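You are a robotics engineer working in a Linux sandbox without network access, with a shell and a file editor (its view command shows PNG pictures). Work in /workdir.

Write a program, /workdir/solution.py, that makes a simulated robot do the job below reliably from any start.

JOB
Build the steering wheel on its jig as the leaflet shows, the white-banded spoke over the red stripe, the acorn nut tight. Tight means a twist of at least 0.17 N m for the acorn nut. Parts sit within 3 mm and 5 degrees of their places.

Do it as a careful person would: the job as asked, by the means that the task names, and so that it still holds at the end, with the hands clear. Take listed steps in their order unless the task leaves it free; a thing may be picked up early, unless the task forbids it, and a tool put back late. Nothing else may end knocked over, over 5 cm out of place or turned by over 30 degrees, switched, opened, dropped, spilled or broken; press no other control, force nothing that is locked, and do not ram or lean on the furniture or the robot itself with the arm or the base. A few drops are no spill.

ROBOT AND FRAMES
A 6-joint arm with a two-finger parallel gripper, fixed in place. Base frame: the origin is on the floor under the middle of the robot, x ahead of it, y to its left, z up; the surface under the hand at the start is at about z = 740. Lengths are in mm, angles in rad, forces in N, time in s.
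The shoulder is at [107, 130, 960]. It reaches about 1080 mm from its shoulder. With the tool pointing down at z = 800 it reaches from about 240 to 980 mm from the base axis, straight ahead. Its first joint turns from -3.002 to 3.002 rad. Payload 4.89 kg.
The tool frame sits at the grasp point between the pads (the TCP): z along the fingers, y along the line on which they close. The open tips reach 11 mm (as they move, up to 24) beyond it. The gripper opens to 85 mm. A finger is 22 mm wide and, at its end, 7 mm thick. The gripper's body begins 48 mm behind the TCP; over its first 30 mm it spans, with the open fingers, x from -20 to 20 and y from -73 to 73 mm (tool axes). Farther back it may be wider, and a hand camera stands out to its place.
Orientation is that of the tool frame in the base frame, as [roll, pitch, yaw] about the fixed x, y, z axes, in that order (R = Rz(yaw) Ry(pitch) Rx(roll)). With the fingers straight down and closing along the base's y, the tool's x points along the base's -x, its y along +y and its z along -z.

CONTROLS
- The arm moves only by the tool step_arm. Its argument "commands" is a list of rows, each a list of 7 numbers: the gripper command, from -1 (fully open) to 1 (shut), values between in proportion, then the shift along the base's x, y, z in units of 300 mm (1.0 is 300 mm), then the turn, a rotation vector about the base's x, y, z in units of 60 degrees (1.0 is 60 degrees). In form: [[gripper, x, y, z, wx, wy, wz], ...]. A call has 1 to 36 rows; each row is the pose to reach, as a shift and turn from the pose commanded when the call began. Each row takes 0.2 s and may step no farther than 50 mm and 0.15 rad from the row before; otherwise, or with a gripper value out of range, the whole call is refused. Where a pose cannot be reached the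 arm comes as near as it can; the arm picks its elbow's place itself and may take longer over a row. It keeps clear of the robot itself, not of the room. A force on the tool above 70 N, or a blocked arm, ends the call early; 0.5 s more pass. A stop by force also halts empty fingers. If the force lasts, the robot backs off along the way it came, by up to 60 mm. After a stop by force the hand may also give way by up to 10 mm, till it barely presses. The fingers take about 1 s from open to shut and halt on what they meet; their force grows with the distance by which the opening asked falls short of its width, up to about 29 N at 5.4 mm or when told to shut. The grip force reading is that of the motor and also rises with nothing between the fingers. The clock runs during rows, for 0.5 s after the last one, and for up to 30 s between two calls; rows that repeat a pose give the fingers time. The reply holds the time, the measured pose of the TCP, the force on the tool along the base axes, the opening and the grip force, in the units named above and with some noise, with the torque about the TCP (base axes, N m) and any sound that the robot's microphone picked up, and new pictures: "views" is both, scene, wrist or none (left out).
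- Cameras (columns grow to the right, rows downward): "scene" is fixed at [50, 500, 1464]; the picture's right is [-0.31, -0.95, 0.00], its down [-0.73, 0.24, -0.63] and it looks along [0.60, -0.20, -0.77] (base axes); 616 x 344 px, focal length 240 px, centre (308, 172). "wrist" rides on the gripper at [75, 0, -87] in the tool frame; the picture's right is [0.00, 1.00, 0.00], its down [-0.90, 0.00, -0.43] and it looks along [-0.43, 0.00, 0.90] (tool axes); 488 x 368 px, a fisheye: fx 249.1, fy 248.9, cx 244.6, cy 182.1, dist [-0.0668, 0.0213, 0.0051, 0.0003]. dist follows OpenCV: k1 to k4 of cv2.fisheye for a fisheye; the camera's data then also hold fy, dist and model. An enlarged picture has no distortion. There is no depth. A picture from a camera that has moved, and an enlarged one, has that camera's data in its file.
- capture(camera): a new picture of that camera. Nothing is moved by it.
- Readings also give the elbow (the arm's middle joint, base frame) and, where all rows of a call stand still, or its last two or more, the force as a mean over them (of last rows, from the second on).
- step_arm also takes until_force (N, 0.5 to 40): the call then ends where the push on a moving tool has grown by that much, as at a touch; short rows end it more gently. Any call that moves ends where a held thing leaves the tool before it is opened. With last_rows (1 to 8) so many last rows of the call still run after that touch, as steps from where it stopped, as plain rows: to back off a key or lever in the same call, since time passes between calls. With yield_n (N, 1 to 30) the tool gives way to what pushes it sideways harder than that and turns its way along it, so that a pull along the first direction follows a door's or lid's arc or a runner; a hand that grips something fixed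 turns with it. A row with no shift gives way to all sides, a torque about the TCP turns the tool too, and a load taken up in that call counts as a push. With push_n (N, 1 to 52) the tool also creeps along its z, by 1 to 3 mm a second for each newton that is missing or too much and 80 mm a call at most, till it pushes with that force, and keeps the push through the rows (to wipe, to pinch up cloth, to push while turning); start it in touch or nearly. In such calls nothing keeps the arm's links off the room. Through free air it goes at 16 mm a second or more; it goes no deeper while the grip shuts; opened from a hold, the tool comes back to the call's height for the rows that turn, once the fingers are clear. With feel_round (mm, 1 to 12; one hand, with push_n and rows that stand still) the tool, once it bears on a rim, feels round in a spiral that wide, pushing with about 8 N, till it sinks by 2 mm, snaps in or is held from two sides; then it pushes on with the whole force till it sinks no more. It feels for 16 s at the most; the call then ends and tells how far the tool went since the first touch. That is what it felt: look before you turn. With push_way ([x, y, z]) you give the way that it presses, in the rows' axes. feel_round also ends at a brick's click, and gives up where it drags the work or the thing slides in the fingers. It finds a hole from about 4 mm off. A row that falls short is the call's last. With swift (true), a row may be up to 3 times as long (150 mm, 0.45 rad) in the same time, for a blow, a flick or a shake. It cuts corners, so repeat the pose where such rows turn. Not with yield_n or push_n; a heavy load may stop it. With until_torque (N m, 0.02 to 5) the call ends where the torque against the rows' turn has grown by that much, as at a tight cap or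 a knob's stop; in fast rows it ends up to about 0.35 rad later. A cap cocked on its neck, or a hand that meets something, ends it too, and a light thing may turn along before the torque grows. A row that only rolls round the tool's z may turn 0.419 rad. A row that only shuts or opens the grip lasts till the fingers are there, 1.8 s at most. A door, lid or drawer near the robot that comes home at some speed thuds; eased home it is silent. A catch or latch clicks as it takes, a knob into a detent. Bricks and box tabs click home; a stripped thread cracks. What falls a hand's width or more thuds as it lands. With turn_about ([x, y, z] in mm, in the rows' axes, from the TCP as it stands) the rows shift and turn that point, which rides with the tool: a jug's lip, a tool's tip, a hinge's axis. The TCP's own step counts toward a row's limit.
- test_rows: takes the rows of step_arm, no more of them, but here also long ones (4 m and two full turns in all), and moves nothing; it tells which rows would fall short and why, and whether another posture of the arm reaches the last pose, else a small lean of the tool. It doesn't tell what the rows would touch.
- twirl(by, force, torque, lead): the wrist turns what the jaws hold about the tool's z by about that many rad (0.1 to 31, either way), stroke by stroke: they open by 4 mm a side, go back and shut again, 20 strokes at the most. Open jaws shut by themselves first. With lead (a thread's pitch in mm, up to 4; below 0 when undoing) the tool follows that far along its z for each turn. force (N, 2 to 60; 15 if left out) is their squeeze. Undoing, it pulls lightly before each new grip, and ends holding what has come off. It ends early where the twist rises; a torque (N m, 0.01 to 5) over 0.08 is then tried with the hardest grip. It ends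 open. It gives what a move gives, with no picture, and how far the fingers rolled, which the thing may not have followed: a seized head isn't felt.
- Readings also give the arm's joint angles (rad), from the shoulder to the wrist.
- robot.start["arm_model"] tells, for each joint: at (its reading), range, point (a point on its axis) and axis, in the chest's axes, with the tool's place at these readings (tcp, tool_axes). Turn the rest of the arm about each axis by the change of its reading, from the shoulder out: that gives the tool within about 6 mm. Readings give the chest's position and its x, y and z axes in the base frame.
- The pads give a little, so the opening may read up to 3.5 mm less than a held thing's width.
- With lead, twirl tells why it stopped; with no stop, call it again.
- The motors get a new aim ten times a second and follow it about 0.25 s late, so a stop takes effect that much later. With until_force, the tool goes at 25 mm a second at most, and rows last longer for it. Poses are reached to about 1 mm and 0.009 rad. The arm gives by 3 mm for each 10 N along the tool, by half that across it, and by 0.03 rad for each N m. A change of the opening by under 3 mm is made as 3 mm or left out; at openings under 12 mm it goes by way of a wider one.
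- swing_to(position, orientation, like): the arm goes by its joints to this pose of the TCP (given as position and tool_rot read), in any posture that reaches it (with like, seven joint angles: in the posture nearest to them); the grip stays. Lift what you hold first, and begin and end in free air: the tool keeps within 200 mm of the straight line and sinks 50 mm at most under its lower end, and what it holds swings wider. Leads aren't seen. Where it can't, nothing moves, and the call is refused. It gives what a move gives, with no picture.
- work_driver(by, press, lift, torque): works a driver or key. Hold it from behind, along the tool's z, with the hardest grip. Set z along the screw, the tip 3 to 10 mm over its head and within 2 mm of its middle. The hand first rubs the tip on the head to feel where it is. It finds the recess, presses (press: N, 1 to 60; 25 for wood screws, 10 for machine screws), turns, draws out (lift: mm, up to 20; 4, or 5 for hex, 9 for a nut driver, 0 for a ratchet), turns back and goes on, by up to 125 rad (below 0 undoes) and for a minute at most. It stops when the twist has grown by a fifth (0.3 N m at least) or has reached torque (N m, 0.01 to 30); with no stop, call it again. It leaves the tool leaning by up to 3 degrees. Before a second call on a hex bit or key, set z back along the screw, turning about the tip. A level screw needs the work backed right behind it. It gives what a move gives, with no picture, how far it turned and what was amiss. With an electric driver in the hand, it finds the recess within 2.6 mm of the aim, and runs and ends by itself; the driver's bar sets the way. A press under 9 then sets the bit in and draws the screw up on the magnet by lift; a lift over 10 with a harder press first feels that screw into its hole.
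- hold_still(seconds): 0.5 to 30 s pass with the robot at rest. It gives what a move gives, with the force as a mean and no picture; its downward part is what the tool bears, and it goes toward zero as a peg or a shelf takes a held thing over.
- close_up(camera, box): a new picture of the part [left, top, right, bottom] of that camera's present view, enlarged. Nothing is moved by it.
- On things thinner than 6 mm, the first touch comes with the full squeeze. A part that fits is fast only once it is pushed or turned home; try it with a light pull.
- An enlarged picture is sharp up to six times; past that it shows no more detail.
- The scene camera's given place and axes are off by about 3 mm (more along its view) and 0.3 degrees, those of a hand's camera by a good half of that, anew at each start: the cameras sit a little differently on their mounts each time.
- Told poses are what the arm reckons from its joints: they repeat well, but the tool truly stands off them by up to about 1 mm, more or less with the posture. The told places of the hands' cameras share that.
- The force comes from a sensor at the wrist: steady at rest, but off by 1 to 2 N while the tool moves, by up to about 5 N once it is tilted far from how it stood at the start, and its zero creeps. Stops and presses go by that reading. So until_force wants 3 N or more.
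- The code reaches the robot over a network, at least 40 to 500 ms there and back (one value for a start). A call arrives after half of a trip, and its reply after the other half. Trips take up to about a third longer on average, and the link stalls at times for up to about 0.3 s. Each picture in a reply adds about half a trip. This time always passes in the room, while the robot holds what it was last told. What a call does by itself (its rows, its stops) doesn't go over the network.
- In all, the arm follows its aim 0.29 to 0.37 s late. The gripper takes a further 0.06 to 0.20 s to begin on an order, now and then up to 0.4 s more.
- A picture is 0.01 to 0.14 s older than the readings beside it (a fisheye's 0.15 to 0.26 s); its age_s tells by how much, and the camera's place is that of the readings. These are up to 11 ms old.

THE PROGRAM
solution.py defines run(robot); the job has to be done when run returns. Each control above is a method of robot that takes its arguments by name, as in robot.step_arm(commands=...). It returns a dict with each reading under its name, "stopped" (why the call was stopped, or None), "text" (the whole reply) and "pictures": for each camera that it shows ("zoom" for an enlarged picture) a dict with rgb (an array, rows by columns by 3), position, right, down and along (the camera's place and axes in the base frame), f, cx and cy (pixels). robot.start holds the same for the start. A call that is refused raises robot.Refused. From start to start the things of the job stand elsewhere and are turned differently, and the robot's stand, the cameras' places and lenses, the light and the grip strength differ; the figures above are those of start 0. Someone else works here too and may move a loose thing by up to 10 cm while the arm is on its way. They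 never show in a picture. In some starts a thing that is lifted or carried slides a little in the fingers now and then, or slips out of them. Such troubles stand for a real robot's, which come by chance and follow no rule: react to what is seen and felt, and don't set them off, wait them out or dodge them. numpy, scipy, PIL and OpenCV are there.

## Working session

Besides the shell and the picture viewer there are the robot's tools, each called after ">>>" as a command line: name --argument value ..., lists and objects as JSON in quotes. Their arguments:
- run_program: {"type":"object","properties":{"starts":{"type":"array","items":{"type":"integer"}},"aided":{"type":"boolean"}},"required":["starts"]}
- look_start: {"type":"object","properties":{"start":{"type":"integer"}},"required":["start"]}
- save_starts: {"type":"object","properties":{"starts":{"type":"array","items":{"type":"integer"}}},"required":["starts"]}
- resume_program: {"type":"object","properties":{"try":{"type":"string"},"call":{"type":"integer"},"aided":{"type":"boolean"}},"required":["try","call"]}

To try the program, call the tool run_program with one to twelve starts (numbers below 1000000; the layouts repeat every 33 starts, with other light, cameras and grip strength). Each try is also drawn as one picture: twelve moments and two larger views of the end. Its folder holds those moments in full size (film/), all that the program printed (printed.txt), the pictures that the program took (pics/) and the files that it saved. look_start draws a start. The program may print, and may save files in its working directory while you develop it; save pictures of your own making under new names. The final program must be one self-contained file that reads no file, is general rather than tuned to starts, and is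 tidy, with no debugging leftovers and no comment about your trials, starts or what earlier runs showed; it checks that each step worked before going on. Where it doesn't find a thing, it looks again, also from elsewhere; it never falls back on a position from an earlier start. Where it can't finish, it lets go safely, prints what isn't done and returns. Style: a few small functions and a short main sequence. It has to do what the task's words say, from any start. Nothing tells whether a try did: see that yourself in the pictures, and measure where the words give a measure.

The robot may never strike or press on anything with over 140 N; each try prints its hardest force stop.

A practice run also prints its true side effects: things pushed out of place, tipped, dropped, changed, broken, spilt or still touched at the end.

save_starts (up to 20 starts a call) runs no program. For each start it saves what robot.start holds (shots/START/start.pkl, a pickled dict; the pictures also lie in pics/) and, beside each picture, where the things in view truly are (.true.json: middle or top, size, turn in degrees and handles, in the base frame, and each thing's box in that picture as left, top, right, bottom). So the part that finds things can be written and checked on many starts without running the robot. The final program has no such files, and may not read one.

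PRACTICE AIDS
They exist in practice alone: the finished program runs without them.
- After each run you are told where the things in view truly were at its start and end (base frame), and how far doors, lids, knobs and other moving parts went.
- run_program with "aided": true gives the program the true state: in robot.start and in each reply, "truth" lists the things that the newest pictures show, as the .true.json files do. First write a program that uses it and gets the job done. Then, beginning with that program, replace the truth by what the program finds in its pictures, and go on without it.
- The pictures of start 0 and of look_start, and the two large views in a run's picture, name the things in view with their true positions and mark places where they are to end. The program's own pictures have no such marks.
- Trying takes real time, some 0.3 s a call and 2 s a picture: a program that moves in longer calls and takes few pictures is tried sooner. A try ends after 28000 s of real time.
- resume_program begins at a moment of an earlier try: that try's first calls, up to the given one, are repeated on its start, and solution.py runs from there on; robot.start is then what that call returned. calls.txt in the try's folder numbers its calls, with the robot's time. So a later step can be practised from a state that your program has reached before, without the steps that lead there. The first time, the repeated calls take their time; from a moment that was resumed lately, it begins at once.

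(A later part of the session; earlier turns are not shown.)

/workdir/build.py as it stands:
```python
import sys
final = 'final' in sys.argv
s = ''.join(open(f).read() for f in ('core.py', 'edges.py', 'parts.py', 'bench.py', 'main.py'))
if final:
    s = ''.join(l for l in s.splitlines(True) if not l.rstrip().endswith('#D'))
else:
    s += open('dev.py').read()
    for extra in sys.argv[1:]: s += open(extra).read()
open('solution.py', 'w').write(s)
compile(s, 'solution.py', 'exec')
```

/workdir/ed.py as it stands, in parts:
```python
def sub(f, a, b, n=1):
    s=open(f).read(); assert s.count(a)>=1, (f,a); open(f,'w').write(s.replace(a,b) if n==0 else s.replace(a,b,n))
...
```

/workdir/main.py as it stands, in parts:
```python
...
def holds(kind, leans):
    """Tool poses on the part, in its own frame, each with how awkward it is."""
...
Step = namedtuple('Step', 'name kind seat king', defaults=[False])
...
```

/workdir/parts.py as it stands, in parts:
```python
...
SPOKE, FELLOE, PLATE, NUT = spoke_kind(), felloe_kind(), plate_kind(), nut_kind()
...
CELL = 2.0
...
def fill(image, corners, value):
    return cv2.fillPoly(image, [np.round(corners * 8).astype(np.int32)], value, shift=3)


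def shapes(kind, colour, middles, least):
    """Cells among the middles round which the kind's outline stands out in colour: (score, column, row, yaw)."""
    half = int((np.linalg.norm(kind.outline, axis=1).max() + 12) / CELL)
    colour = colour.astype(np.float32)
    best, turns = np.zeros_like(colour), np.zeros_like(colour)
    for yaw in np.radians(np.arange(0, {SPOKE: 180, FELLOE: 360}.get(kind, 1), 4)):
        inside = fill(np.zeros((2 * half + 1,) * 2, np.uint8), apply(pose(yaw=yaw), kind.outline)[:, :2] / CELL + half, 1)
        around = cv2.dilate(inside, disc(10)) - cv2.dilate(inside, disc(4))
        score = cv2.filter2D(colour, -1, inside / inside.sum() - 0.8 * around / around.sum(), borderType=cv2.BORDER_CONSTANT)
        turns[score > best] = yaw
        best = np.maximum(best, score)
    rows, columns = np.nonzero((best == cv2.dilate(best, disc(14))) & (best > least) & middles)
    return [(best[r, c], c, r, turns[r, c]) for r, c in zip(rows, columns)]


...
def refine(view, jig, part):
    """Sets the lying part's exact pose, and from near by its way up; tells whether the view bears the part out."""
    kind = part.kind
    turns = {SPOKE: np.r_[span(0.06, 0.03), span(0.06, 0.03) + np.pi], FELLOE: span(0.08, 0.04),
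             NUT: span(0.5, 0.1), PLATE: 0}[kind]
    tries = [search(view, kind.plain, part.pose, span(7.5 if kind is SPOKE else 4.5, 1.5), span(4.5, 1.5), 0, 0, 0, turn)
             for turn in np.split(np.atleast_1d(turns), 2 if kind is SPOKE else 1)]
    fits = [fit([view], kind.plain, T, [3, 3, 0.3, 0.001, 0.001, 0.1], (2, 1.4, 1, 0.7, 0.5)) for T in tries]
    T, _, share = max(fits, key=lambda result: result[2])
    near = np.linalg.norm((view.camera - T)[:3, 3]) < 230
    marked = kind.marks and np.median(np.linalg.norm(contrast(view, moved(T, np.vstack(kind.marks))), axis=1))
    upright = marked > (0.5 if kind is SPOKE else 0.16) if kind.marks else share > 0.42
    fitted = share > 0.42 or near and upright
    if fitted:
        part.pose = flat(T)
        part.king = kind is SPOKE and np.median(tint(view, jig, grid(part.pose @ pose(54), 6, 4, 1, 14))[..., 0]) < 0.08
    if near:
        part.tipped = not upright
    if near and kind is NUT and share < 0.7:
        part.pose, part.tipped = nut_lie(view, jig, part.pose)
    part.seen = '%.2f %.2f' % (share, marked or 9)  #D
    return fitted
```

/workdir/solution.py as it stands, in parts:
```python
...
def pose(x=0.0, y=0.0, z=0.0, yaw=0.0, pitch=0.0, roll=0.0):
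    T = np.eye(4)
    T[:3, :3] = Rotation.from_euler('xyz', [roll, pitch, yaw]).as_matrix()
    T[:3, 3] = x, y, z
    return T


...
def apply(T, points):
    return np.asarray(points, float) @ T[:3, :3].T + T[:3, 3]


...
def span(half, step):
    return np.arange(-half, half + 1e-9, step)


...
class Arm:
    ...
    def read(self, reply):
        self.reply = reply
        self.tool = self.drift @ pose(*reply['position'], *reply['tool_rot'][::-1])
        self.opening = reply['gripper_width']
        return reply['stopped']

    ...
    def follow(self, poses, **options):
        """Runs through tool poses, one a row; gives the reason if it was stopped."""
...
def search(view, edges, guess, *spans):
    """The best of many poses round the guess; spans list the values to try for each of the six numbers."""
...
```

```bash
cd /workdir && cat main.py
```

```text
# ---------------------------------------------------------------- taking and moving parts

LEANS = [(pitch, roll) for pitch in span(0.7, 0.175) for roll in span(0.26, 0.13)]
LOOK_FROM = 60.0


def holds(kind, leans):
    """Tool poses on the part, in its own frame, each with how awkward it is."""
    for floor in (kind.floor, 7, 13):
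        for pitch, roll in leans:
            low = 11 * abs(np.sin(pitch)) + (kind.width / 2 + 7.5) * abs(np.sin(roll))
            if floor + low > kind.top - 2:
                continue
            for spot in kind.spots:
                hold = raised(spot, floor + low) @ pose(pitch=pitch, roll=roll) @ DOWN @ pose(z=-tip_length(kind.width))
                backward, camera_low = hold[:3, 0] @ kind.key < 0, max(0, -hold[2, 0])
                yield (np.linalg.norm((spot - kind.spots[0])[:2, 3]) + 25 * backward + 8 * (floor - kind.floor)
                       + 40 * abs(pitch) + 150 * abs(roll) + 40 * camera_low), hold


def aim(seat, part, hold):
    """The seat, turned for a round part so that the tool needn't follow the part's own turn."""
    return seat @ pose(yaw=-yaw_of(hold)) if part.kind in (PLATE, NUT) else seat


def in_reach(tool):
    return reachable(tool) and reachable(raised(tool, LOOK_FROM))


def choose_grip(bench, part, top, leans=((0, 0),), seat=None):
    """The best (hold, opening) that is clear of the heights in top, and that serves at the seat too."""
    here = bench.arm.tool[:3, 0]
    for _, hold in sorted(holds(part.kind, leans), key=lambda option: option[0] - (part.pose @ option[1])[:3, 0] @ here):
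        tool = part.pose @ hold
        failed = any(np.linalg.norm(apply(inv(T) @ tool, [0, 30, 0]) - [0, 30, 0]) < 7 for T in bench.failed_grips)
        if not failed and in_reach(tool) and (seat is None or reachable(aim(seat, part, hold) @ hold)):
            for opening in part.kind.width + np.array([18, 12, 7]):
                if all(bench.gap(top, apply(tool, hand(width))) > 0.5 for width in (opening, part.kind.width)):
                    return hold, opening
    return None


def righting_moves(part):
    """Ways to right a tipped part: the tool's poses from the grip on; the last is the way out.

    A felloe is taken by one end, swung under the hand and laid over on its other end.
    A spoke is rolled till it settles on its next face. The nut is turned dome upwards.
    """
    tips = DOWN @ pose(z=-tip_length(part.kind.width))
    if part.kind is FELLOE:
        for side in (1, -1):
            end = part.pose @ pose(-114) @ pose(yaw=0.35 * side) @ pose(114, 0, 11, -side * np.pi / 2)
            yield [end @ pose(x, 0, z, pitch=pitch) @ pose(z=-1.5) @ tips
                   for x, z, pitch in ((0, 0, -0.87), (0, 102, -0.87), (10, 102, 1.05), (10, 84, 1.05),
                                       (65, 60, 0.6), (105, -2, 0), (105, 20, 0))]
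    elif part.kind is SPOKE:
        for side, yaw in product((1, -1), (0, np.pi)):
            yield [part.pose @ pose(9, 0, 9, yaw) @ pose(0, -side * y, z, roll=side * roll) @ pose(z=2) @ tips
                   for y, z, roll in ((0, 0, 0), (0, 18, 0), (0, 14, 0.97), (0, 0, 0.97), (25, 8, 0.97))]
    elif part.kind is NUT:
        yield [part.pose @ pose(-5, 0, z, np.pi, pitch) @ pose(z=-4) @ tips
               for z, pitch in ((12, -0.7), (35, -0.7), (30, 0.7), (10, 0.7), (45, 0.7))]


def way_to_right(bench, part, top):
    """Righting moves for which the bench has room and the arm has reach."""
    if bench.gap(cv2.dilate(top, disc(1.6 * part.kind.width)), part.outline()) < -1:
        return None
    room = np.where(MAP[..., 0] > 220, 400, np.where(top > 0, top + 10, -20))
    for moves in righting_moves(part):
        rolls = [posture(T)[1] for T in moves]
        if np.ptp(rolls) < 2 and all(reachable(T, 0.4) and in_reach(T) and bench.gap(room, apply(T, hand(40))) > 0
                                     for T in moves):
            return moves
    return None


def useful_grip(bench, part, top, seat):
    """A grip with which the part can go to the seat, or be righted if it is tipped."""
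    if not part.tipped:
        return choose_grip(bench, part, top, seat=seat)
    moves = way_to_right(bench, part, top)
    return moves and (inv(part.pose) @ moves[0], part.kind.width + 16)


def free_place(bench, part, seat):
    """Where the held part can be laid down so that it is clear of the wheel and easy to take again."""
    top, wide = bench.obstacles(2), bench.obstacles(24)
    wide[(RADIUS < 220) | (cv2.erode(UNCLUTTERED.astype(np.uint8), disc(30)) == 0)] = 99
    room = np.where(top > 0, top, -40)
    places = grid(bench.jig, 200, 560, 20, 0).reshape(-1, 3)
    places = places[np.abs(np.linalg.norm(places[:, :2] - FIRST_AXIS[:2], axis=1) - 620) < 240]
    places = places[np.argsort(np.linalg.norm(places - part.pose[:3, 3], axis=1))]
    for tipped in [True, False] if part.tipped and seat is not None else [False]:
        for place in places:
            for turn in sorted(span(3.0, 0.5), key=abs):
                trial = Part(part.kind, pose(*place, yaw_of(part.pose) + turn))
                trial.tipped, tool = tipped, trial.pose @ part.hold
                if (bench.gap(wide, np.vstack([trial.outline(), place])) > -1 and in_reach(tool)
                        and bench.gap(room, apply(tool, hand(part.kind.width + 12))) > 0
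                        and useful_grip(bench, trial, cv2.dilate(top, disc(4)), seat)):
                    return trial.pose
    raise Trouble('there is no free place on the bench')


def in_fingers(arm, part):
    return arm.grip > 0.9 and min(part.kind.width, part.kind.height) - 4.5 < arm.opening < part.kind.width + 10


def check_grip(arm, part):
    if not in_fingers(arm, part):
        raise Trouble(f'the {part.kind.name} is not in the fingers')


def find_in_hand(arm, part):
    """Measures how the part sits in the fingers: as it did, sunk between them, or shifted and swung."""
    check_grip(arm, part)
    view, kind = arm.look(), part.kind
    pads = pose(z=tip_length(kind.width) - 6)
    frame, to_pads = arm.tool @ pads, inv(part.hold @ pads)
    edges = moved(to_pads, kind.edges)
    sunk = search(view, edges, frame, 0, 0, span(8, 1) + 6, 0, 0, 0)
    swung = search(view, edges, frame, span(9, 1.5), 0, span(7.5, 1.5) + 4.5, 0, span(0.24, 0.03), 0)
    results = []
    for handicap, guess, doubt in ((0, frame, [1, 0.5, 0.15, 0.002, 0.002, 0.006]),
                                   (0.05, sunk, [0.4, 0.5, 1, 0.002, 0.003, 0.006]),
                                   (0.1, swung, [2, 0.5, 1, 0.002, 0.03, 0.006])):
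        found, _, share = fit([view], edges, guess, doubt, (2, 1.4, 1, 0.7, 0.5, 0.5))
        shift = np.linalg.norm(apply(found, edges[:, :3]) - apply(frame, edges[:, :3]), axis=1).max()
        if not handicap or shift > 2.8:
            results.append((share - handicap, share, found))
    _, share, found = max(results, key=lambda result: result[0])
    d = inv(frame) @ found; note('  in hand', d[:3, 3].round(1), (1000 * cv2.Rodrigues(d[:3, :3])[0].ravel()).round(), *(f'{r[1]:.2f}' for r in results), 'MOVED' * int(share != results[0][1]))  #D
    keep('hand', view, kind.name, arm.tool @ inv(part.hold), found @ to_pads)  #D
    if share < 0.4 or (inv(frame) @ found)[2, 2] < np.cos(0.12):
        raise Trouble(f'the {kind.name} does not sit in the fingers as it should')
    part.pose = found @ to_pads
    part.hold = inv(part.pose) @ arm.tool


def grasp(bench, part, hold, opening):
    arm, tool = bench.arm, part.pose @ hold
    bench.loose = [other for other in bench.loose if other is not part]
    bench.failed_grips.append(tool)
    arm.fingers(opening)
    arm.move(raised(tool, 28))
    arm.move(tool, step=5, until_force=6)
    tips = apply(inv(part.pose) @ arm.tool, [0, 0, tip_length(part.kind.width)])[2]
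    stopped_short = (arm.tool - tool)[2, 3] > 2.5 and tips > part.kind.top - 5
    if stopped_short:
        arm.move(raised(arm.tool, 3))
    part.hold = inv(part.pose) @ arm.tool
    arm.fingers(0)
    note('  gripped', arm.opening, round(tips, 1), arm.reply['contact_force'], arm.reply['time'], 'SHORT' * int(stopped_short))  #D
    check_grip(arm, part)
    arm.load = part
    if stopped_short:
        raise Trouble(f'the {part.kind.name} lay higher than it seemed')


def carry(bench, part, goal):
    arm = bench.arm
    arm.move(raised(arm.tool, 12))
    if arm.reply['contact_force'][2] < -12:
        arm.load = None
        raise Trouble(f'the {part.kind.name} is stuck')
    arm.move(raised(arm.tool, 18))
    check_grip(arm, part)
    bench.failed_grips = []
    inject(bench, part, goal)  #D
    bench.travel(goal)
    check_grip(arm, part)


def let_go(arm):
    if arm.grip > 0.9 and arm.opening > 5:
        arm.fingers(arm.opening + 12)
    arm.load = None
    arm.move(raised(arm.tool, LOOK_FROM))
    arm.fingers(85)


def set_down(bench, part, seat=None):
    """Lays the held part on a free place, from which it can go on to the seat. One that stands on edge is toppled."""
    arm, place = bench.arm, free_place(bench, part, seat)
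    carry(bench, part, raised(place @ part.hold, 22 + part.sag))
    on_edge = arm.opening < part.kind.width - 5
    note('  set down at', local(bench, place), 'ON EDGE' * on_edge)  #D
    tool = arm.tool @ pose(roll=0.5 * on_edge)
    arm.move(tool, at_height(tool, TABLE + 12), step=4, until_force=4)
    if on_edge:
        arm.fingers(70)
    let_go(arm)
    part.pose = place
    bench.loose.append(part)


def turn_over(bench, part, seat):
    """Rights the held part where it lies."""
    arm = bench.arm
    _, lifted, swung, *lowering, way_out = way_to_right(bench, part, bench.obstacles(2))
    note('  TURN over', part.kind.name, local(bench, part.pose))  #D
    arm.move(lifted, swung)
    check_grip(arm, part)
    arm.move(*lowering, step=4, until_force=20 if part.kind is FELLOE else 5)
    arm.fingers(arm.opening + 5)
    arm.move(way_out, step=5)
    let_go(arm)
    bench.loose.append(part)
    bench.look_round(part.pose[:3, 3])


# ---------------------------------------------------------------- fitting parts

def line_up(arm, part, target):
    """Brings the held part to the target; the last corrections are for its hole."""
    arm.move(target @ part.hold)
    for _ in range(2):
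        miss = apply(target, part.kind.key) - apply(arm.tool @ inv(part.hold), part.kind.key)
        if np.hypot(*miss[:2]) > 0.4:
            arm.move(pose(*miss[:2]) @ arm.tool)


def work_in(arm, reach):
    """Circles the tool under a light push, so that the part in or under the fingers finds its way down."""
    turns = np.arange(1, 25)
    radii = reach * np.minimum(np.minimum(turns / 12, 1), (24 - turns) / 4)
    start = arm.tool
    arm.follow([pose(r * np.cos(k * np.pi / 4), r * np.sin(k * np.pi / 4)) @ start for k, r in zip(turns, radii)], push_n=4)
    note('  WORKED in', (arm.tool - start)[:3, 3].round(1), arm.reply['contact_force'], arm.reply['stopped'])  #D


def height_over(seat, arm, part):
    """How far the held part's middle or its hole is above the seat."""
    return apply(inv(seat) @ arm.tool @ inv(part.hold), [(0, 0, 0), part.kind.key])[:, 2].max()


def engage(bench, part, seat):
    """Takes the held part to the jig and lowers it onto its pin, dowels or stud.

    The heavy plate comes in between two handles: its weight on one would lever that spoke out.
    """
    arm, kind = bench.arm, part.kind
    rise, engaged = {SPOKE: (21, 12.5), FELLOE: (21, 10), PLATE: (29, 3), NUT: (14, 13)}[kind]
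    above = raised(seat @ part.hold, rise + 12)
    if kind is PLATE:
        carry(bench, part, pose(*(bench.between_spokes(part, 200) - seat)[:2, 3], -45) @ above)
    carry(bench, part, above)
    for _ in range(4):
        find_in_hand(arm, part)
        line_up(arm, part, raised(seat, rise))
        arm.move(raised(arm.tool, -rise - 4), step=3, until_force=5)
        note('  down', (inv(seat) @ arm.tool @ inv(part.hold))[:3, 3].round(1), bool(arm.reply['stopped']))  #D
        if height_over(seat, arm, part) > engaged:
            work_in(arm, 1.6)
        find_in_hand(arm, part)
        if height_over(seat, arm, part) < engaged:
            return
        arm.move(raised(arm.tool, rise - height_over(seat, arm, part) + 4))
    raise Trouble(f'the {kind.name} does not go into its place')


def on_top(seat, part):
    """The tool pose at which the shut finger tips touch the seated part."""
    return seat @ pose(*part.kind.spots[0][:2, 3], part.kind.height + tip_length(0), yaw_of(part.hold)) @ DOWN


def press(arm, touch, above=14):
    """Presses down with the shut finger tips and tells how far above the touch pose they bear."""
    arm.move(at_height(arm.tool, touch[2, 3] + above), raised(touch, above))
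    if arm.grip < 1:
        arm.fingers(0)
    arm.move(raised(touch, -6), step=3, until_force=5)
    note('  pressed', round((arm.tool - touch)[2, 3], 1), bool(arm.reply['stopped']), 'HIGH' * int(abs((arm.tool - touch)[2, 3]) > 1.8))  #D
    return (arm.tool - touch)[2, 3]


def reach_down(arm, opening, goal):
    """Takes the shut finger tips off the part, opens them and lowers them round it."""
    arm.move(raised(arm.tool, 4))
    arm.fingers(opening)
    arm.move(goal, step=3, until_force=5)


def press_home(arm, part, seat, astray=False):
    """Lets go of the engaged part and presses it down. If it hangs it is rubbed in, or else taken again."""
    touch = on_top(seat, part)
    arm.fingers(arm.opening + 10)
    proud = press(arm, touch)
    for _ in range(3):
        if proud > 1.8 and not astray:
            work_in(arm, 3)
            proud = press(arm, touch)
    if proud < -1.8:
        raise Trouble(f'the {part.kind.name} is not in its place')
    if proud > 1.8 or astray:
        reach_down(arm, part.kind.width + 32, raised(touch, proud - 12))
        arm.fingers(0)
        raise Trouble(f'the {part.kind.name} does not go home')


def screw_down(arm, part, seat):
    """Starts the nut on the stud and turns it till it is tight. If it isn't home then, it is taken off again."""
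    arm.follow([arm.tool] * 3, push_n=8, feel_round=3)
    note('  felt', (inv(seat) @ arm.tool @ inv(part.hold))[:3, 3].round(1), arm.reply['stopped'])  #D
    stop = ''
    for _ in range(3):
        stop = stop or arm.twirl(by=20, torque=0.3, lead=1.5)
        note('  twirl', (inv(seat) @ arm.tool @ inv(part.hold))[:3, 3].round(1), stop, arm.opening)  #D
    gripping = arm.tool
    if 'torque asked for' not in stop or press(arm, on_top(seat, part)) > 2.5:
        reach_down(arm, part.kind.width + 12, gripping)
        for _ in range(3):
            if not in_fingers(arm, part):
                arm.twirl(by=-20, torque=0.8, lead=-1.5)
        raise Trouble('the acorn nut did not come tight on the plate')


def insert(bench, part, seat):
    arm, kind = bench.arm, part.kind
    find_in_hand(arm, part)
    seat = aim(seat, part, part.hold)
    engage(bench, part, seat)
    if kind is NUT:
        screw_down(arm, part, seat)
    elif kind is not PLATE:
        press_home(arm, part, seat)
    let_go(arm)
    part.pose = seat
    bench.built.append(part)
    bench.before = bench.look_at_jig()


# ---------------------------------------------------------------- the job

def distance(part, other):
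    return np.linalg.norm(part.outline()[:, None, :2] - other.outline()[:, :2], axis=-1).min()


def candidates(bench, step):
    """The loose parts that could be meant, those near the jig first."""
    for shift in (0, 60, None):
        parts = [part for part in bench.loose if part.kind is step.kind and (part.king or not step.king)]
        if parts:
            return sorted(parts, key=lambda part: np.linalg.norm(part.outline() - bench.jig[:3, 3], axis=1).min())
        if shift is None:
            raise Trouble(f'the {step.name} was not found')
        note('  SURVEY')  #D
        bench.survey(shift)


def plan(bench, step):
    """The part to take next, its grip, and what is to be done with it."""
    parts, seated = candidates(bench, step), Part(step.kind, step.seat)
    nearest = sorted(bench.loose, key=lambda part: np.linalg.norm((part.pose - bench.arm.tool)[:2, 3]))
    in_the_way = [part for part in nearest if step.kind is SPOKE and distance(part, seated) < 12]
    for part in parts:
        grip = set(in_the_way) <= {part} and useful_grip(bench, part, bench.obstacles(2, part), step.seat)
        if grip:
            return part, grip, turn_over if part.tipped else insert
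    for part in in_the_way + parts + sorted(bench.loose, key=lambda other: distance(other, parts[0]))[1:3]:
        grip = choose_grip(bench, part, bench.obstacles(2, part), LEANS)
        if grip:
            return part, grip, set_down
    raise Trouble(f'the {step.name} cannot be gripped where it lies')


def approach(bench, step):
    """Goes over the part to take next, until a look from there bears the plan out."""
    arm = bench.arm
    for look in range(7):
        part, grip, action = plan(bench, step)
        above = raised(part.pose @ grip[0], LOOK_FROM)
        away = inv(arm.tool) @ above
        note(' approach', part.kind.name, local(bench, part.pose), action.__name__, grip[0][:3, 3].round(), grip[1], 'seen', getattr(part, 'seen', '-'), 'tipped' * bool(part.tipped))  #D
        if look and np.linalg.norm(away[:3, 3]) < 8 + 6 * look and (away[0, 0] > 0.95 or look > 2):
            break
        bench.travel(above)
        if look < 6:
            count = len(bench.loose)
            bench.update([arm.look()], part)
            if len(bench.loose) < count:
                note('  LOST from sight', count, len(bench.loose))  #D
                bench.look_round(part.pose[:3, 3])
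    return part, grip, action


def feel(bench, part):
    """Sets the shut finger tips on the stray part, and so learns how high it lies."""
    touch = pose(*part.pose[:2, 3], TABLE + part.kind.height + tip_length(0), facing_robot(part.pose[:3, 3])) @ DOWN
    bench.travel(raised(touch, 70))
    part.pose = raised(part.pose, max(0, press(bench.arm, touch, 70)))


def drag_to_middle(bench, nut):
    """Draws the nut to the middle of its gap between two spokes; gives the only grip that there is room for."""
    start, middle = bench.arm.tool, raised(bench.between_spokes(nut, 76), 12)
    bench.arm.follow(line(start, pose(*(middle - nut.pose)[:2, 3]) @ start, 1.5), push_n=3)
    nut.pose = middle
    ways = [pose(z=8 + tip_length(24), yaw=yaw) @ DOWN for yaw in (0, np.pi)]
    return min(ways, key=lambda hold: abs(posture(middle @ hold)[1])), 38


def fetch_stray(bench, part):
    """Takes a part that lies askew and lays it on the bench."""
    in_gap = part.kind is NUT and 50 < np.linalg.norm((part.pose - bench.jig)[:2, 3]) < 95
    if in_gap:
        part.pose = pose(*0.046 * (part.pose - bench.before.camera)[:2, 3]) @ part.pose
    part.king = part.kind is SPOKE and not any(other.king for other in bench.loose + bench.built)
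    feel(bench, part)
    note('  STRAY', part.kind.name, local(bench, part.pose), round(part.pose[2, 3] - TABLE), 'GAP' * int(in_gap))  #D
    grip = drag_to_middle(bench, part) if in_gap else choose_grip(bench, part, bench.obstacles(2), LEANS)
    bench.arm.move(raised(bench.arm.tool, 20))
    if not grip:
        raise Trouble(f'the {part.kind.name} lies where it cannot be gripped')
    grasp(bench, part, *grip)
    set_down(bench, part)


def check_built(bench):
    """Presses on spokes and felloes that no longer look as they did, and takes off what is plainly astray."""
    arm, changed = bench.arm, bench.changes(bench.look_at_jig(), bench.before)
    note('  changed', [round(float(changed[bench.area(part)].mean()), 2) for part in bench.built])  #D
    for part in bench.built[::-1]:
        pile = [other for other in bench.built if np.linalg.norm((other.pose - part.pose)[:2, 3]) < 20]
        doubt = max(changed[bench.area(other)].mean() for other in pile)
        if part.kind in (SPOKE, FELLOE) and part is pile[-1] and doubt > 0.15:
            note('  CHECK', part.kind.name, local(bench, part.pose))  #D
            bench.travel(raised(on_top(part.pose, part), 30))
            bench.built.remove(part)
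            arm.load = part
            press_home(arm, part, part.pose, doubt > 0.48)
            let_go(arm)
            bench.built.append(part)


def recover(bench):
    """After a mishap: lays down what is still held, clears away strays and checks what is built."""
    arm = bench.arm
    spot = arm.tool[:3, 3]
    if arm.load and in_fingers(arm, arm.load):
        set_down(bench, arm.load)
    let_go(arm)
    stray = bench.find_stray(spot)
    if stray:
        fetch_stray(bench, stray)
    check_built(bench)


PATIENCE = 16
Step = namedtuple('Step', 'name kind seat king', defaults=[False])


def steps(jig):
    """The leaflet's steps, in their order."""
    ways = [jig @ pose(yaw=k * np.pi / 3) for k in range(6)]
    middle = pose(*jig[:3, 3], facing_robot(jig[:3, 3]))
    spokes = [Step(f'spoke {k + 1}' if k else 'king spoke', SPOKE, T @ pose(105, 0, 20), not k) for k, T in enumerate(ways)]
    felloes = [Step(f'felloe {k + 1}', FELLOE, T @ pose(114, 0, 29)) for k, T in enumerate(ways)]
    return spokes + felloes + [Step('hub plate', PLATE, raised(middle, 38)), Step('acorn nut', NUT, raised(middle, 53))]


def open_steps(bench):
    return [step for step in steps(bench.jig)
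            if not any(np.allclose(part.pose[:3, 3], step.seat[:3, 3]) for part in bench.built)]


def build(bench):
    """Works on the first open step until none is left, or until it gets no farther."""
    trouble, most_built, rounds = None, 0, 0
    while open_steps(bench):
        most_built, rounds = max(most_built, len(bench.built)), 0 if len(bench.built) > most_built else rounds + 1
        if rounds > PATIENCE:
            raise trouble or Trouble('the part could not be brought to its place')
        try:
            if trouble:
                recover(bench)
            trouble, step = None, open_steps(bench)[0]
            checkpoint(bench, step.name)  #D
            part, grip, action = approach(bench, step)
            grasp(bench, part, *grip)
            action(bench, part, step.seat if part.kind is step.kind else None)
        except Trouble as mishap:
            note('  TROUBLE', mishap, '|', bench.arm.reply['stopped'], local(bench, bench.arm.tool), round(bench.arm.tool[2, 3] - TABLE), bench.arm.reply['time'])  #D
            trouble = mishap


def withdraw(arm):
    """Lowers what may still be held till it rests, lets go and takes the hand clear."""
    if arm.grip > 0.9 and arm.opening > 5:
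        arm.move(at_height(arm.tool, TABLE), step=5, until_force=4)
    if arm.tool[2, 3] < TABLE + 220:
        let_go(arm)
        arm.move(at_height(arm.tool, TABLE + 280))


def run(robot):
    arm, bench = Arm(robot), None
    try:
        bench = Bench(arm)
        note('jig', bench.jig[:2, 3].round(1), arm.mount[:3, 3].round(1), len(bench.loose))  #D
        build(bench)
        note('DONE', arm.reply['time'])  #D
    except Trouble as trouble:
        left = ', '.join(step.name for step in open_steps(bench)) if bench else 'the whole wheel'
        print(f'Not done: {left} ({trouble}).')
    finally:  #D
        dump()  #D
    withdraw(arm)
```

```bash
cd /workdir && cat ed.py && python - <<'E'
from ed import *
sub('parts.py','''        inside = fill(np.zeros((2 * half + 1,) * 2, np.uint8), apply(pose(yaw=yaw), kind.outline)[:, :2] / CELL + half, 1)
''','''        corners = apply(pose(yaw=yaw), kind.outline)[:, :2] / CELL + half
        inside = fill(np.zeros((2 * half + 1,) * 2, np.uint8), corners, 1)
''')
sub('parts.py','''        score = cv2.filter2D(colour, -1, inside / inside.sum() - 0.8 * around / around.sum(), borderType=cv2.BORDER_CONSTANT)
''','''        stencil = inside / inside.sum() - 0.8 * around / around.sum()
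        score = cv2.filter2D(colour, -1, stencil, borderType=cv2.BORDER_CONSTANT)
''')
sub('parts.py','''    tries = [search(view, kind.plain, part.pose, span(7.5 if kind is SPOKE else 4.5, 1.5), span(4.5, 1.5), 0, 0, 0, turn)
''','''    shifts = span(7.5 if kind is SPOKE else 4.5, 1.5), span(4.5, 1.5)
    tries = [search(view, kind.plain, part.pose, *shifts, 0, 0, 0, turn)
''')
sub('main.py','''    for _, hold in sorted(holds(part.kind, leans), key=lambda option: option[0] - (part.pose @ option[1])[:3, 0] @ here):
''','''    options = sorted(holds(part.kind, leans), key=lambda option: option[0] - (part.pose @ option[1])[:3, 0] @ here)
    for _, hold in options:
''')
sub('main.py','''    arm.follow([pose(r * np.cos(k * np.pi / 4), r * np.sin(k * np.pi / 4)) @ start for k, r in zip(turns, radii)], push_n=4)
''','''    spiral = [pose(r * np.cos(k * np.pi / 4), r * np.sin(k * np.pi / 4)) @ start for k, r in zip(turns, radii)]
    arm.follow(spiral, push_n=4)
''')
sub('main.py','''    spokes = [Step(f'spoke {k + 1}' if k else 'king spoke', SPOKE, T @ pose(105, 0, 20), not k) for k, T in enumerate(ways)]
''','''    spokes = [Step(f'spoke {k + 1}' if k else 'king spoke', SPOKE, T @ pose(105, 0, 20), not k)
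              for k, T in enumerate(ways)]
''')
E
python build.py final && wc -l solution.py && awk 'length>120 {print FILENAME": "FNR": "$0}' solution.py; python -m pyflakes solution.py 2>/dev/null; python -c "import ast;ast.parse(open('solution.py').read())"; grep -n "note(\|keep(\|inject\|checkpoint\|dump(\|open(" solution.py; tail -25 solution.py
```

```text
def sub(f, a, b, n=1):
    s=open(f).read(); assert s.count(a)>=1, (f,a); open(f,'w').write(s.replace(a,b) if n==0 else s.replace(a,b,n))
def cut(f, a, b, new):
    s=open(f).read(); i=s.index(a); j=s.index(b,i) if b else len(s); open(f,'w').write(s[:i]+new+s[j:])
1294 solution.py
            part, grip, action = approach(bench, step)
            grasp(bench, part, *grip)
            action(bench, part, step.seat if part.kind is step.kind else None)
        except Trouble as mishap:
            trouble = mishap


def withdraw(arm):
    """Lowers what may still be held till it rests, lets go and takes the hand clear."""
    if arm.grip > 0.9 and arm.opening > 5:
        arm.move(at_height(arm.tool, TABLE), step=5, until_force=4)
    if arm.tool[2, 3] < TABLE + 220:
        let_go(arm)
        arm.move(at_height(arm.tool, TABLE + 280))


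def run(robot):
    arm, bench = Arm(robot), None
    try:
        bench = Bench(arm)
        build(bench)
    except Trouble as trouble:
        left = ', '.join(step.name for step in open_steps(bench)) if bench else 'the whole wheel'
        print(f'Not done: {left} ({trouble}).')
    withdraw(arm)
```

>>> run_program --starts '[100,135,170,205,240,275]'

```text
start 100: the program ran to its end; ended at 986 s after 407 calls; force stops 0; side effects: none; picture: runs/030_start100/film.png
truly, at the start (base frame, mm): king spoke middle [409.0, 356.0, 749.0], turned 124.0 degrees; wheel spoke middle [449.0, 442.0, 749.0], turned 126.0 degrees; wheel spoke middle [608.0, 526.0, 749.0], turned -45.0 degrees; wheel spoke middle [541.0, 531.0, 749.0], turned 137.0 degrees; wheel spoke middle [458.0, 197.0, 749.0], turned -62.0 degrees; wheel spoke middle [230.0, 514.0, 749.0], turned 154.0 degrees; rim felloe middle [607.0, 46.0, 749.0], turned -118.0 degrees; rim felloe middle [1068.0, 93.0, 749.0], turned -71.0 degrees; rim felloe middle [734.0, 45.0, 749.0], turned 48.0 degrees; rim felloe middle [808.0, -146.0, 749.0], turned -143.0 degrees; rim felloe middle [812.0, 110.0, 749.0], turned 67.0 degrees; rim felloe middle [944.0, -43.0, 749.0], turned 114.0 degrees; hub plate middle [968.0, 193.0, 748.0], turned 131.0 degrees; acorn nut middle [789.0, 396.0, 753.0], turned 157.0 degrees
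truly, at the end (base frame, mm): king spoke middle [691.0, 338.0, 769.0], turned 45.0 degrees; wheel spoke middle [590.0, 364.0, 769.0], turned 105.0 degrees; wheel spoke middle [644.0, 162.0, 769.0], turned -75.0 degrees; wheel spoke middle [543.0, 189.0, 769.0], turned -135.0 degrees; wheel spoke middle [515.0, 291.0, 769.0], turned 165.0 degrees; wheel spoke middle [718.0, 236.0, 769.0], turned -15.0 degrees; rim felloe middle [693.0, 340.0, 778.0], turned 45.0 degrees; rim felloe middle [721.0, 235.0, 778.0], turned -15.0 degrees; rim felloe middle [513.0, 291.0, 778.0], turned 165.0 degrees; rim felloe middle [541.0, 187.0, 778.0], turned -135.0 degrees; rim felloe middle [589.0, 366.0, 778.0], turned 105.0 degrees; rim felloe middle [645.0, 159.0, 778.0], turned -75.0 degrees; hub plate middle [617.0, 263.0, 785.0], turned -110.0 degrees; acorn nut middle [617.0, 263.0, 806.0], turned 137.0 degrees

start 135: the program ran to its end; ended at 859 s after 366 calls; force stops 0; side effects: none; picture: runs/030_start135/film.png
truly, at the start (base frame, mm): king spoke middle [213.0, 507.0, 749.0], turned 113.0 degrees; wheel spoke middle [301.0, 357.0, 749.0], turned -140.0 degrees; wheel spoke middle [270.0, 566.0, 749.0], turned 130.0 degrees; wheel spoke middle [405.0, 634.0, 749.0], turned 171.0 degrees; wheel spoke middle [495.0, 516.0, 749.0], turned -126.0 degrees; wheel spoke middle [107.0, 480.0, 749.0], turned 147.0 degrees; rim felloe middle [552.0, 26.0, 749.0], turned 70.0 degrees; rim felloe middle [685.0, -87.0, 749.0], turned 57.0 degrees; rim felloe middle [634.0, 80.0, 749.0], turned 47.0 degrees; rim felloe middle [756.0, -50.0, 749.0], turned 45.0 degrees; rim felloe middle [698.0, 111.0, 749.0], turned 46.0 degrees; rim felloe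 middle [858.0, -3.0, 749.0], turned -8.0 degrees; hub plate middle [748.0, 269.0, 748.0], turned 108.0 degrees; acorn nut middle [896.0, 159.0, 753.0], turned 62.0 degrees
truly, at the end (base frame, mm): king spoke middle [585.0, 373.0, 769.0], turned 45.0 degrees; wheel spoke middle [409.0, 326.0, 769.0], turned 165.0 degrees; wheel spoke middle [437.0, 224.0, 769.0], turned -135.0 degrees; wheel spoke middle [537.0, 197.0, 769.0], turned -75.0 degrees; wheel spoke middle [483.0, 400.0, 769.0], turned 105.0 degrees; wheel spoke middle [611.0, 272.0, 769.0], turned -15.0 degrees; rim felloe middle [407.0, 327.0, 778.0], turned 165.0 degrees; rim felloe middle [539.0, 194.0, 778.0], turned -75.0 degrees; rim felloe middle [587.0, 375.0, 778.0], turned 45.0 degrees; rim felloe middle [434.0, 222.0, 778.0], turned -135.0 degrees; rim felloe middle [483.0, 402.0, 778.0], turned 105.0 degrees; rim felloe middle [615.0, 271.0, 778.0], turned -15.0 degrees; hub plate middle [511.0, 299.0, 785.0], turned 113.0 degrees; acorn nut middle [510.0, 298.0, 806.0], turned 23.0 degrees

start 170: the program ran to its end; ended at 876 s after 383 calls; force stops 0; side effects: none; picture: runs/030_start170/film.png
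truly, at the start (base frame, mm): king spoke middle [378.0, 346.0, 749.0], turned 38.0 degrees; wheel spoke middle [431.0, 138.0, 749.0], turned 123.0 degrees; wheel spoke middle [532.0, 473.0, 749.0], turned -145.0 degrees; wheel spoke middle [427.0, 597.0, 749.0], turned 144.0 degrees; wheel spoke middle [199.0, 366.0, 749.0], turned 140.0 degrees; wheel spoke middle [300.0, 460.0, 749.0], turned 154.0 degrees; rim felloe middle [577.0, -14.0, 749.0], turned 28.0 degrees; rim felloe middle [706.0, -173.0, 749.0], turned -111.0 degrees; rim felloe middle [642.0, 81.0, 749.0], turned 75.0 degrees; rim felloe middle [823.0, -104.0, 749.0], turned 111.0 degrees; rim felloe middle [746.0, 273.0, 749.0], turned 141.0 degrees; rim felloe middle [962.0, -23.0, 749.0], turned -145.0 degrees; hub plate middle [786.0, 144.0, 748.0], turned 120.0 degrees; acorn nut middle [759.0, -9.0, 753.0], turned 36.0 degrees
truly, at the end (base frame, mm): king spoke middle [619.0, 337.0, 769.0], turned 45.0 degrees; wheel spoke middle [444.0, 290.0, 769.0], turned 165.0 degrees; wheel spoke middle [519.0, 365.0, 769.0], turned 105.0 degrees; wheel spoke middle [648.0, 236.0, 769.0], turned -15.0 degrees; wheel spoke middle [573.0, 162.0, 769.0], turned -75.0 degrees; wheel spoke middle [472.0, 189.0, 769.0], turned -135.0 degrees; rim felloe middle [621.0, 339.0, 778.0], turned 45.0 degrees; rim felloe middle [470.0, 187.0, 778.0], turned -136.0 degrees; rim felloe middle [519.0, 367.0, 778.0], turned 105.0 degrees; rim felloe middle [574.0, 159.0, 778.0], turned -75.0 degrees; rim felloe middle [442.0, 291.0, 778.0], turned 165.0 degrees; rim felloe middle [650.0, 235.0, 778.0], turned -15.0 degrees; hub plate middle [546.0, 264.0, 785.0], turned 119.0 degrees; acorn nut middle [546.0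, 263.0, 806.0], turned 17.0 degrees

start 205: the program ran to its end; ended at 1324 s after 468 calls; force stops 0; side effects: none; picture: runs/030_start205/film.png
truly, at the start (base frame, mm): king spoke middle [314.0, 463.0, 749.0], turned -24.0 degrees; wheel spoke middle [272.0, 403.0, 749.0], turned -47.0 degrees; wheel spoke middle [447.0, 464.0, 749.0], turned 145.0 degrees; wheel spoke middle [567.0, 475.0, 749.0], turned 133.0 degrees; wheel spoke middle [404.0, 249.0, 749.0], turned -82.0 degrees; wheel spoke middle [169.0, 380.0, 749.0], turned 137.0 degrees; rim felloe middle [785.0, -62.0, 749.0], turned 25.0 degrees; rim felloe middle [753.0, -184.0, 749.0], turned 53.0 degrees; rim felloe middle [751.0, 98.0, 749.0], turned -35.0 degrees; rim felloe middle [890.0, -235.0, 749.0], turned 141.0 degrees; rim felloe middle [863.0, 87.0, 749.0], turned -54.0 degrees; rim felloe middle [992.0, -100.0, 749.0], turned -125.0 degrees; hub plate middle [557.0, 3.0, 748.0], turned -107.0 degrees; acorn nut middle [1017.0, 97.0, 753.0], turned -136.0 degrees
truly, at the end (base frame, mm): king spoke middle [690.0, 267.0, 769.0], turned 45.0 degrees; wheel spoke middle [644.0, 91.0, 769.0], turned -75.0 degrees; wheel spoke middle [543.0, 118.0, 769.0], turned -135.0 degrees; wheel spoke middle [515.0, 220.0, 769.0], turned 165.0 degrees; wheel spoke middle [590.0, 294.0, 769.0], turned 105.0 degrees; wheel spoke middle [718.0, 166.0, 769.0], turned -15.0 degrees; rim felloe middle [589.0, 297.0, 778.0], turned 105.0 degrees; rim felloe middle [541.0, 116.0, 778.0], turned -135.0 degrees; rim felloe middle [513.0, 220.0, 778.0], turned 165.0 degrees; rim felloe middle [720.0, 165.0, 778.0], turned -15.0 degrees; rim felloe middle [692.0, 268.0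, 778.0], turned 45.0 degrees; rim felloe middle [645.0, 88.0, 778.0], turned -75.0 degrees; hub plate middle [617.0, 193.0, 785.0], turned -102.0 degrees; acorn nut middle [617.0, 192.0, 806.0], turned 68.0 degrees

start 240: the program ran to its end; ended at 912 s after 384 calls; force stops 0; side effects: none; picture: runs/030_start240/film.png
truly, at the start (base frame, mm): king spoke middle [346.0, 292.0, 749.0], turned 137.0 degrees; wheel spoke middle [365.0, 442.0, 749.0], turned 136.0 degrees; wheel spoke middle [444.0, 576.0, 749.0], turned -94.0 degrees; wheel spoke middle [604.0, 374.0, 749.0], turned -33.0 degrees; wheel spoke middle [390.0, 102.0, 749.0], turned -65.0 degrees; wheel spoke middle [233.0, 306.0, 749.0], turned 136.0 degrees; rim felloe middle [911.0, 69.0, 749.0], turned -85.0 degrees; rim felloe middle [823.0, -327.0, 749.0], turned 11.0 degrees; rim felloe middle [595.0, -42.0, 749.0], turned 118.0 degrees; rim felloe middle [745.0, -176.0, 749.0], turned 28.0 degrees; rim felloe middle [701.0, -65.0, 749.0], turned -48.0 degrees; rim felloe middle [915.0, -150.0, 749.0], turned -4.0 degrees; hub plate middle [779.0, 158.0, 748.0], turned 25.0 degrees; acorn nut middle [796.0, -55.0, 753.0], turned -60.0 degrees
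truly, at the end (base frame, mm): king spoke middle [656.0, 231.0, 769.0], turned 45.0 degrees; wheel spoke middle [507.0, 82.0, 769.0], turned -135.0 degrees; wheel spoke middle [683.0, 130.0, 769.0], turned -15.0 degrees; wheel spoke middle [480.0, 184.0, 769.0], turned 165.0 degrees; wheel spoke middle [554.0, 258.0, 769.0], turned 105.0 degrees; wheel spoke middle [609.0, 55.0, 769.0], turned -75.0 degrees; rim felloe middle [477.0, 185.0, 778.0], turned 165.0 degrees; rim felloe middle [686.0, 129.0, 778.0], turned -15.0 degrees; rim felloe middle [658.0, 234.0, 778.0], turned 45.0 degrees; rim felloe middle [505.0, 81.0, 778.0], turned -135.0 degrees; rim felloe middle [553.0, 260.0, 778.0], turned 105.0 degrees; rim felloe middle [609.0, 53.0, 778.0], turned -75.0 degrees; hub plate middle [582.0, 157.0, 785.0], turned 28.0 degrees; acorn nut middle [581.0, 157.0, 806.0], turned -114.0 degrees

start 275: the program ran to its end; ended at 954 s after 385 calls; force stops 0; side effects: none; picture: runs/030_start275/film.png
truly, at the start (base frame, mm): king spoke middle [288.0, 507.0, 749.0], turned 135.0 degrees; wheel spoke middle [330.0, 571.0, 749.0], turned 116.0 degrees; wheel spoke middle [457.0, 432.0, 749.0], turned -119.0 degrees; wheel spoke middle [535.0, 565.0, 749.0], turned -39.0 degrees; wheel spoke middle [267.0, 459.0, 749.0], turned 132.0 degrees; wheel spoke middle [241.0, 394.0, 749.0], turned 123.0 degrees; rim felloe middle [852.0, 239.0, 749.0], turned -132.0 degrees; rim felloe middle [795.0, -156.0, 749.0], turned 60.0 degrees; rim felloe middle [668.0, 33.0, 749.0], turned 134.0 degrees; rim felloe middle [847.0, -53.0, 749.0], turned 57.0 degrees; rim felloe middle [419.0, 223.0, 749.0], turned -141.0 degrees; rim felloe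 middle [923.0, 37.0, 749.0], turned 42.0 degrees; hub plate middle [746.0, 189.0, 748.0], turned -163.0 degrees; acorn nut middle [664.0, 116.0, 753.0], turned 145.0 degrees
truly, at the end (base frame, mm): king spoke middle [655.0, 373.0, 769.0], turned 45.0 degrees; wheel spoke middle [609.0, 197.0, 769.0], turned -75.0 degrees; wheel spoke middle [554.0, 399.0, 769.0], turned 105.0 degrees; wheel spoke middle [480.0, 326.0, 769.0], turned 165.0 degrees; wheel spoke middle [507.0, 224.0, 769.0], turned -135.0 degrees; wheel spoke middle [682.0, 272.0, 769.0], turned -15.0 degrees; rim felloe middle [657.0, 375.0, 778.0], turned 45.0 degrees; rim felloe middle [685.0, 271.0, 778.0], turned -14.0 degrees; rim felloe middle [478.0, 326.0, 778.0], turned 165.0 degrees; rim felloe middle [609.0, 195.0, 778.0], turned -76.0 degrees; rim felloe middle [554.0, 402.0, 778.0], turned 105.0 degrees; rim felloe middle [505.0, 223.0, 778.0], turned -135.0 degrees; hub plate middle [582.0, 299.0, 785.0], turned -161.0 degrees; acorn nut middle [581.0, 299.0, 806.0], turned 140.0 degrees
```

```bash
cd /workdir && for d in runs/030_*; do echo $d; cat $d/printed.txt | head; grep -i "twirl" $d/calls.txt | tail -3; done
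```

```text
runs/030_start100
398 871.4 s twirl
399 935.4 s twirl
400 971.4 s twirl
runs/030_start135
357 743.5 s twirl
358 808.2 s twirl
359 844.7 s twirl
runs/030_start170
374 763.3 s twirl
375 827.0 s twirl
376 862.4 s twirl
runs/030_start205
459 1204.4 s twirl
460 1270.2 s twirl
461 1306.2 s twirl
runs/030_start240
375 796.7 s twirl
376 861.6 s twirl
377 897.8 s twirl
runs/030_start275
376 842.3 s twirl
377 904.3 s twirl
378 939.0 s twirl
```

View /workdir/runs/030_start205/film.png

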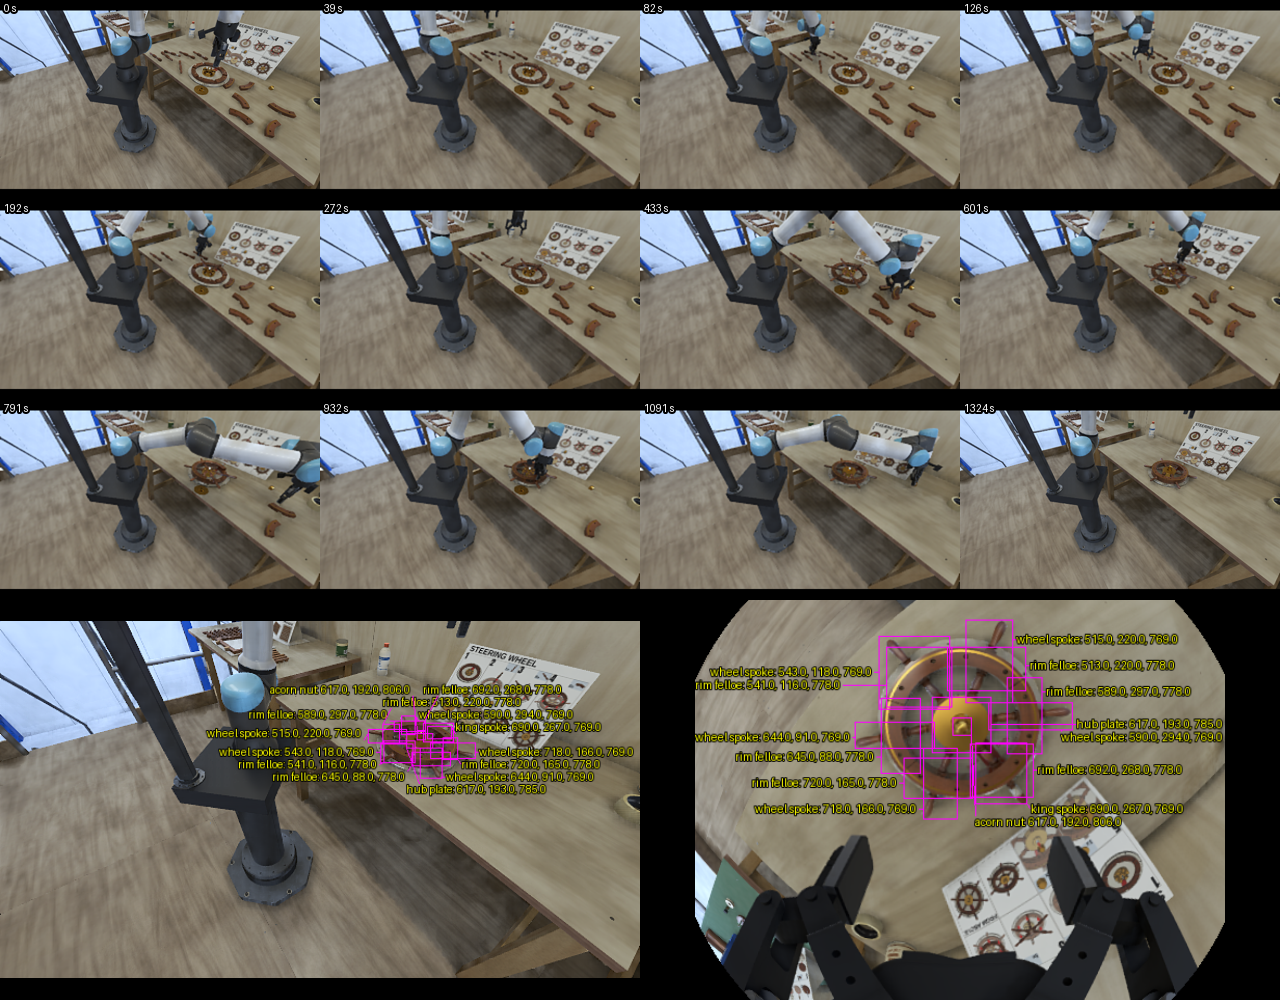

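```bash
cd /workdir && cat inj.py && cat rep2.py && python - <<'E'
from ed import *
sub('main.py','''            trouble = mishap
''','''            print(f'Mishap: {mishap}.')
            trouble = mishap
''')
E
python build.py inj.py; wc -l solution.py
```

```text
INJECT = 0.6
import sys,re
d=sys.argv[1]; a=sys.argv[2] if len(sys.argv)>2 else ''; n=int(sys.argv[3]) if len(sys.argv)>3 else 60
L=open(f'runs/{d}/dev.txt').read().split('\n')
i=next(k for k,l in enumerate(L) if l.startswith(a))
out=[]
for l in L[i:]:
    if re.match(r'  (in hand|down|pressed [-0-9.]+ True $)',l) and 'MOVED' not in l: continue
    l=re.sub(r'\| stopped in row.*(one|got)','',l).replace('the arm was stopped on its way: ','').replace('; the commanded pose is now the measured one','')
    out.append(l[:150])
print('\n'.join(out[:n]))
1376 solution.py
```

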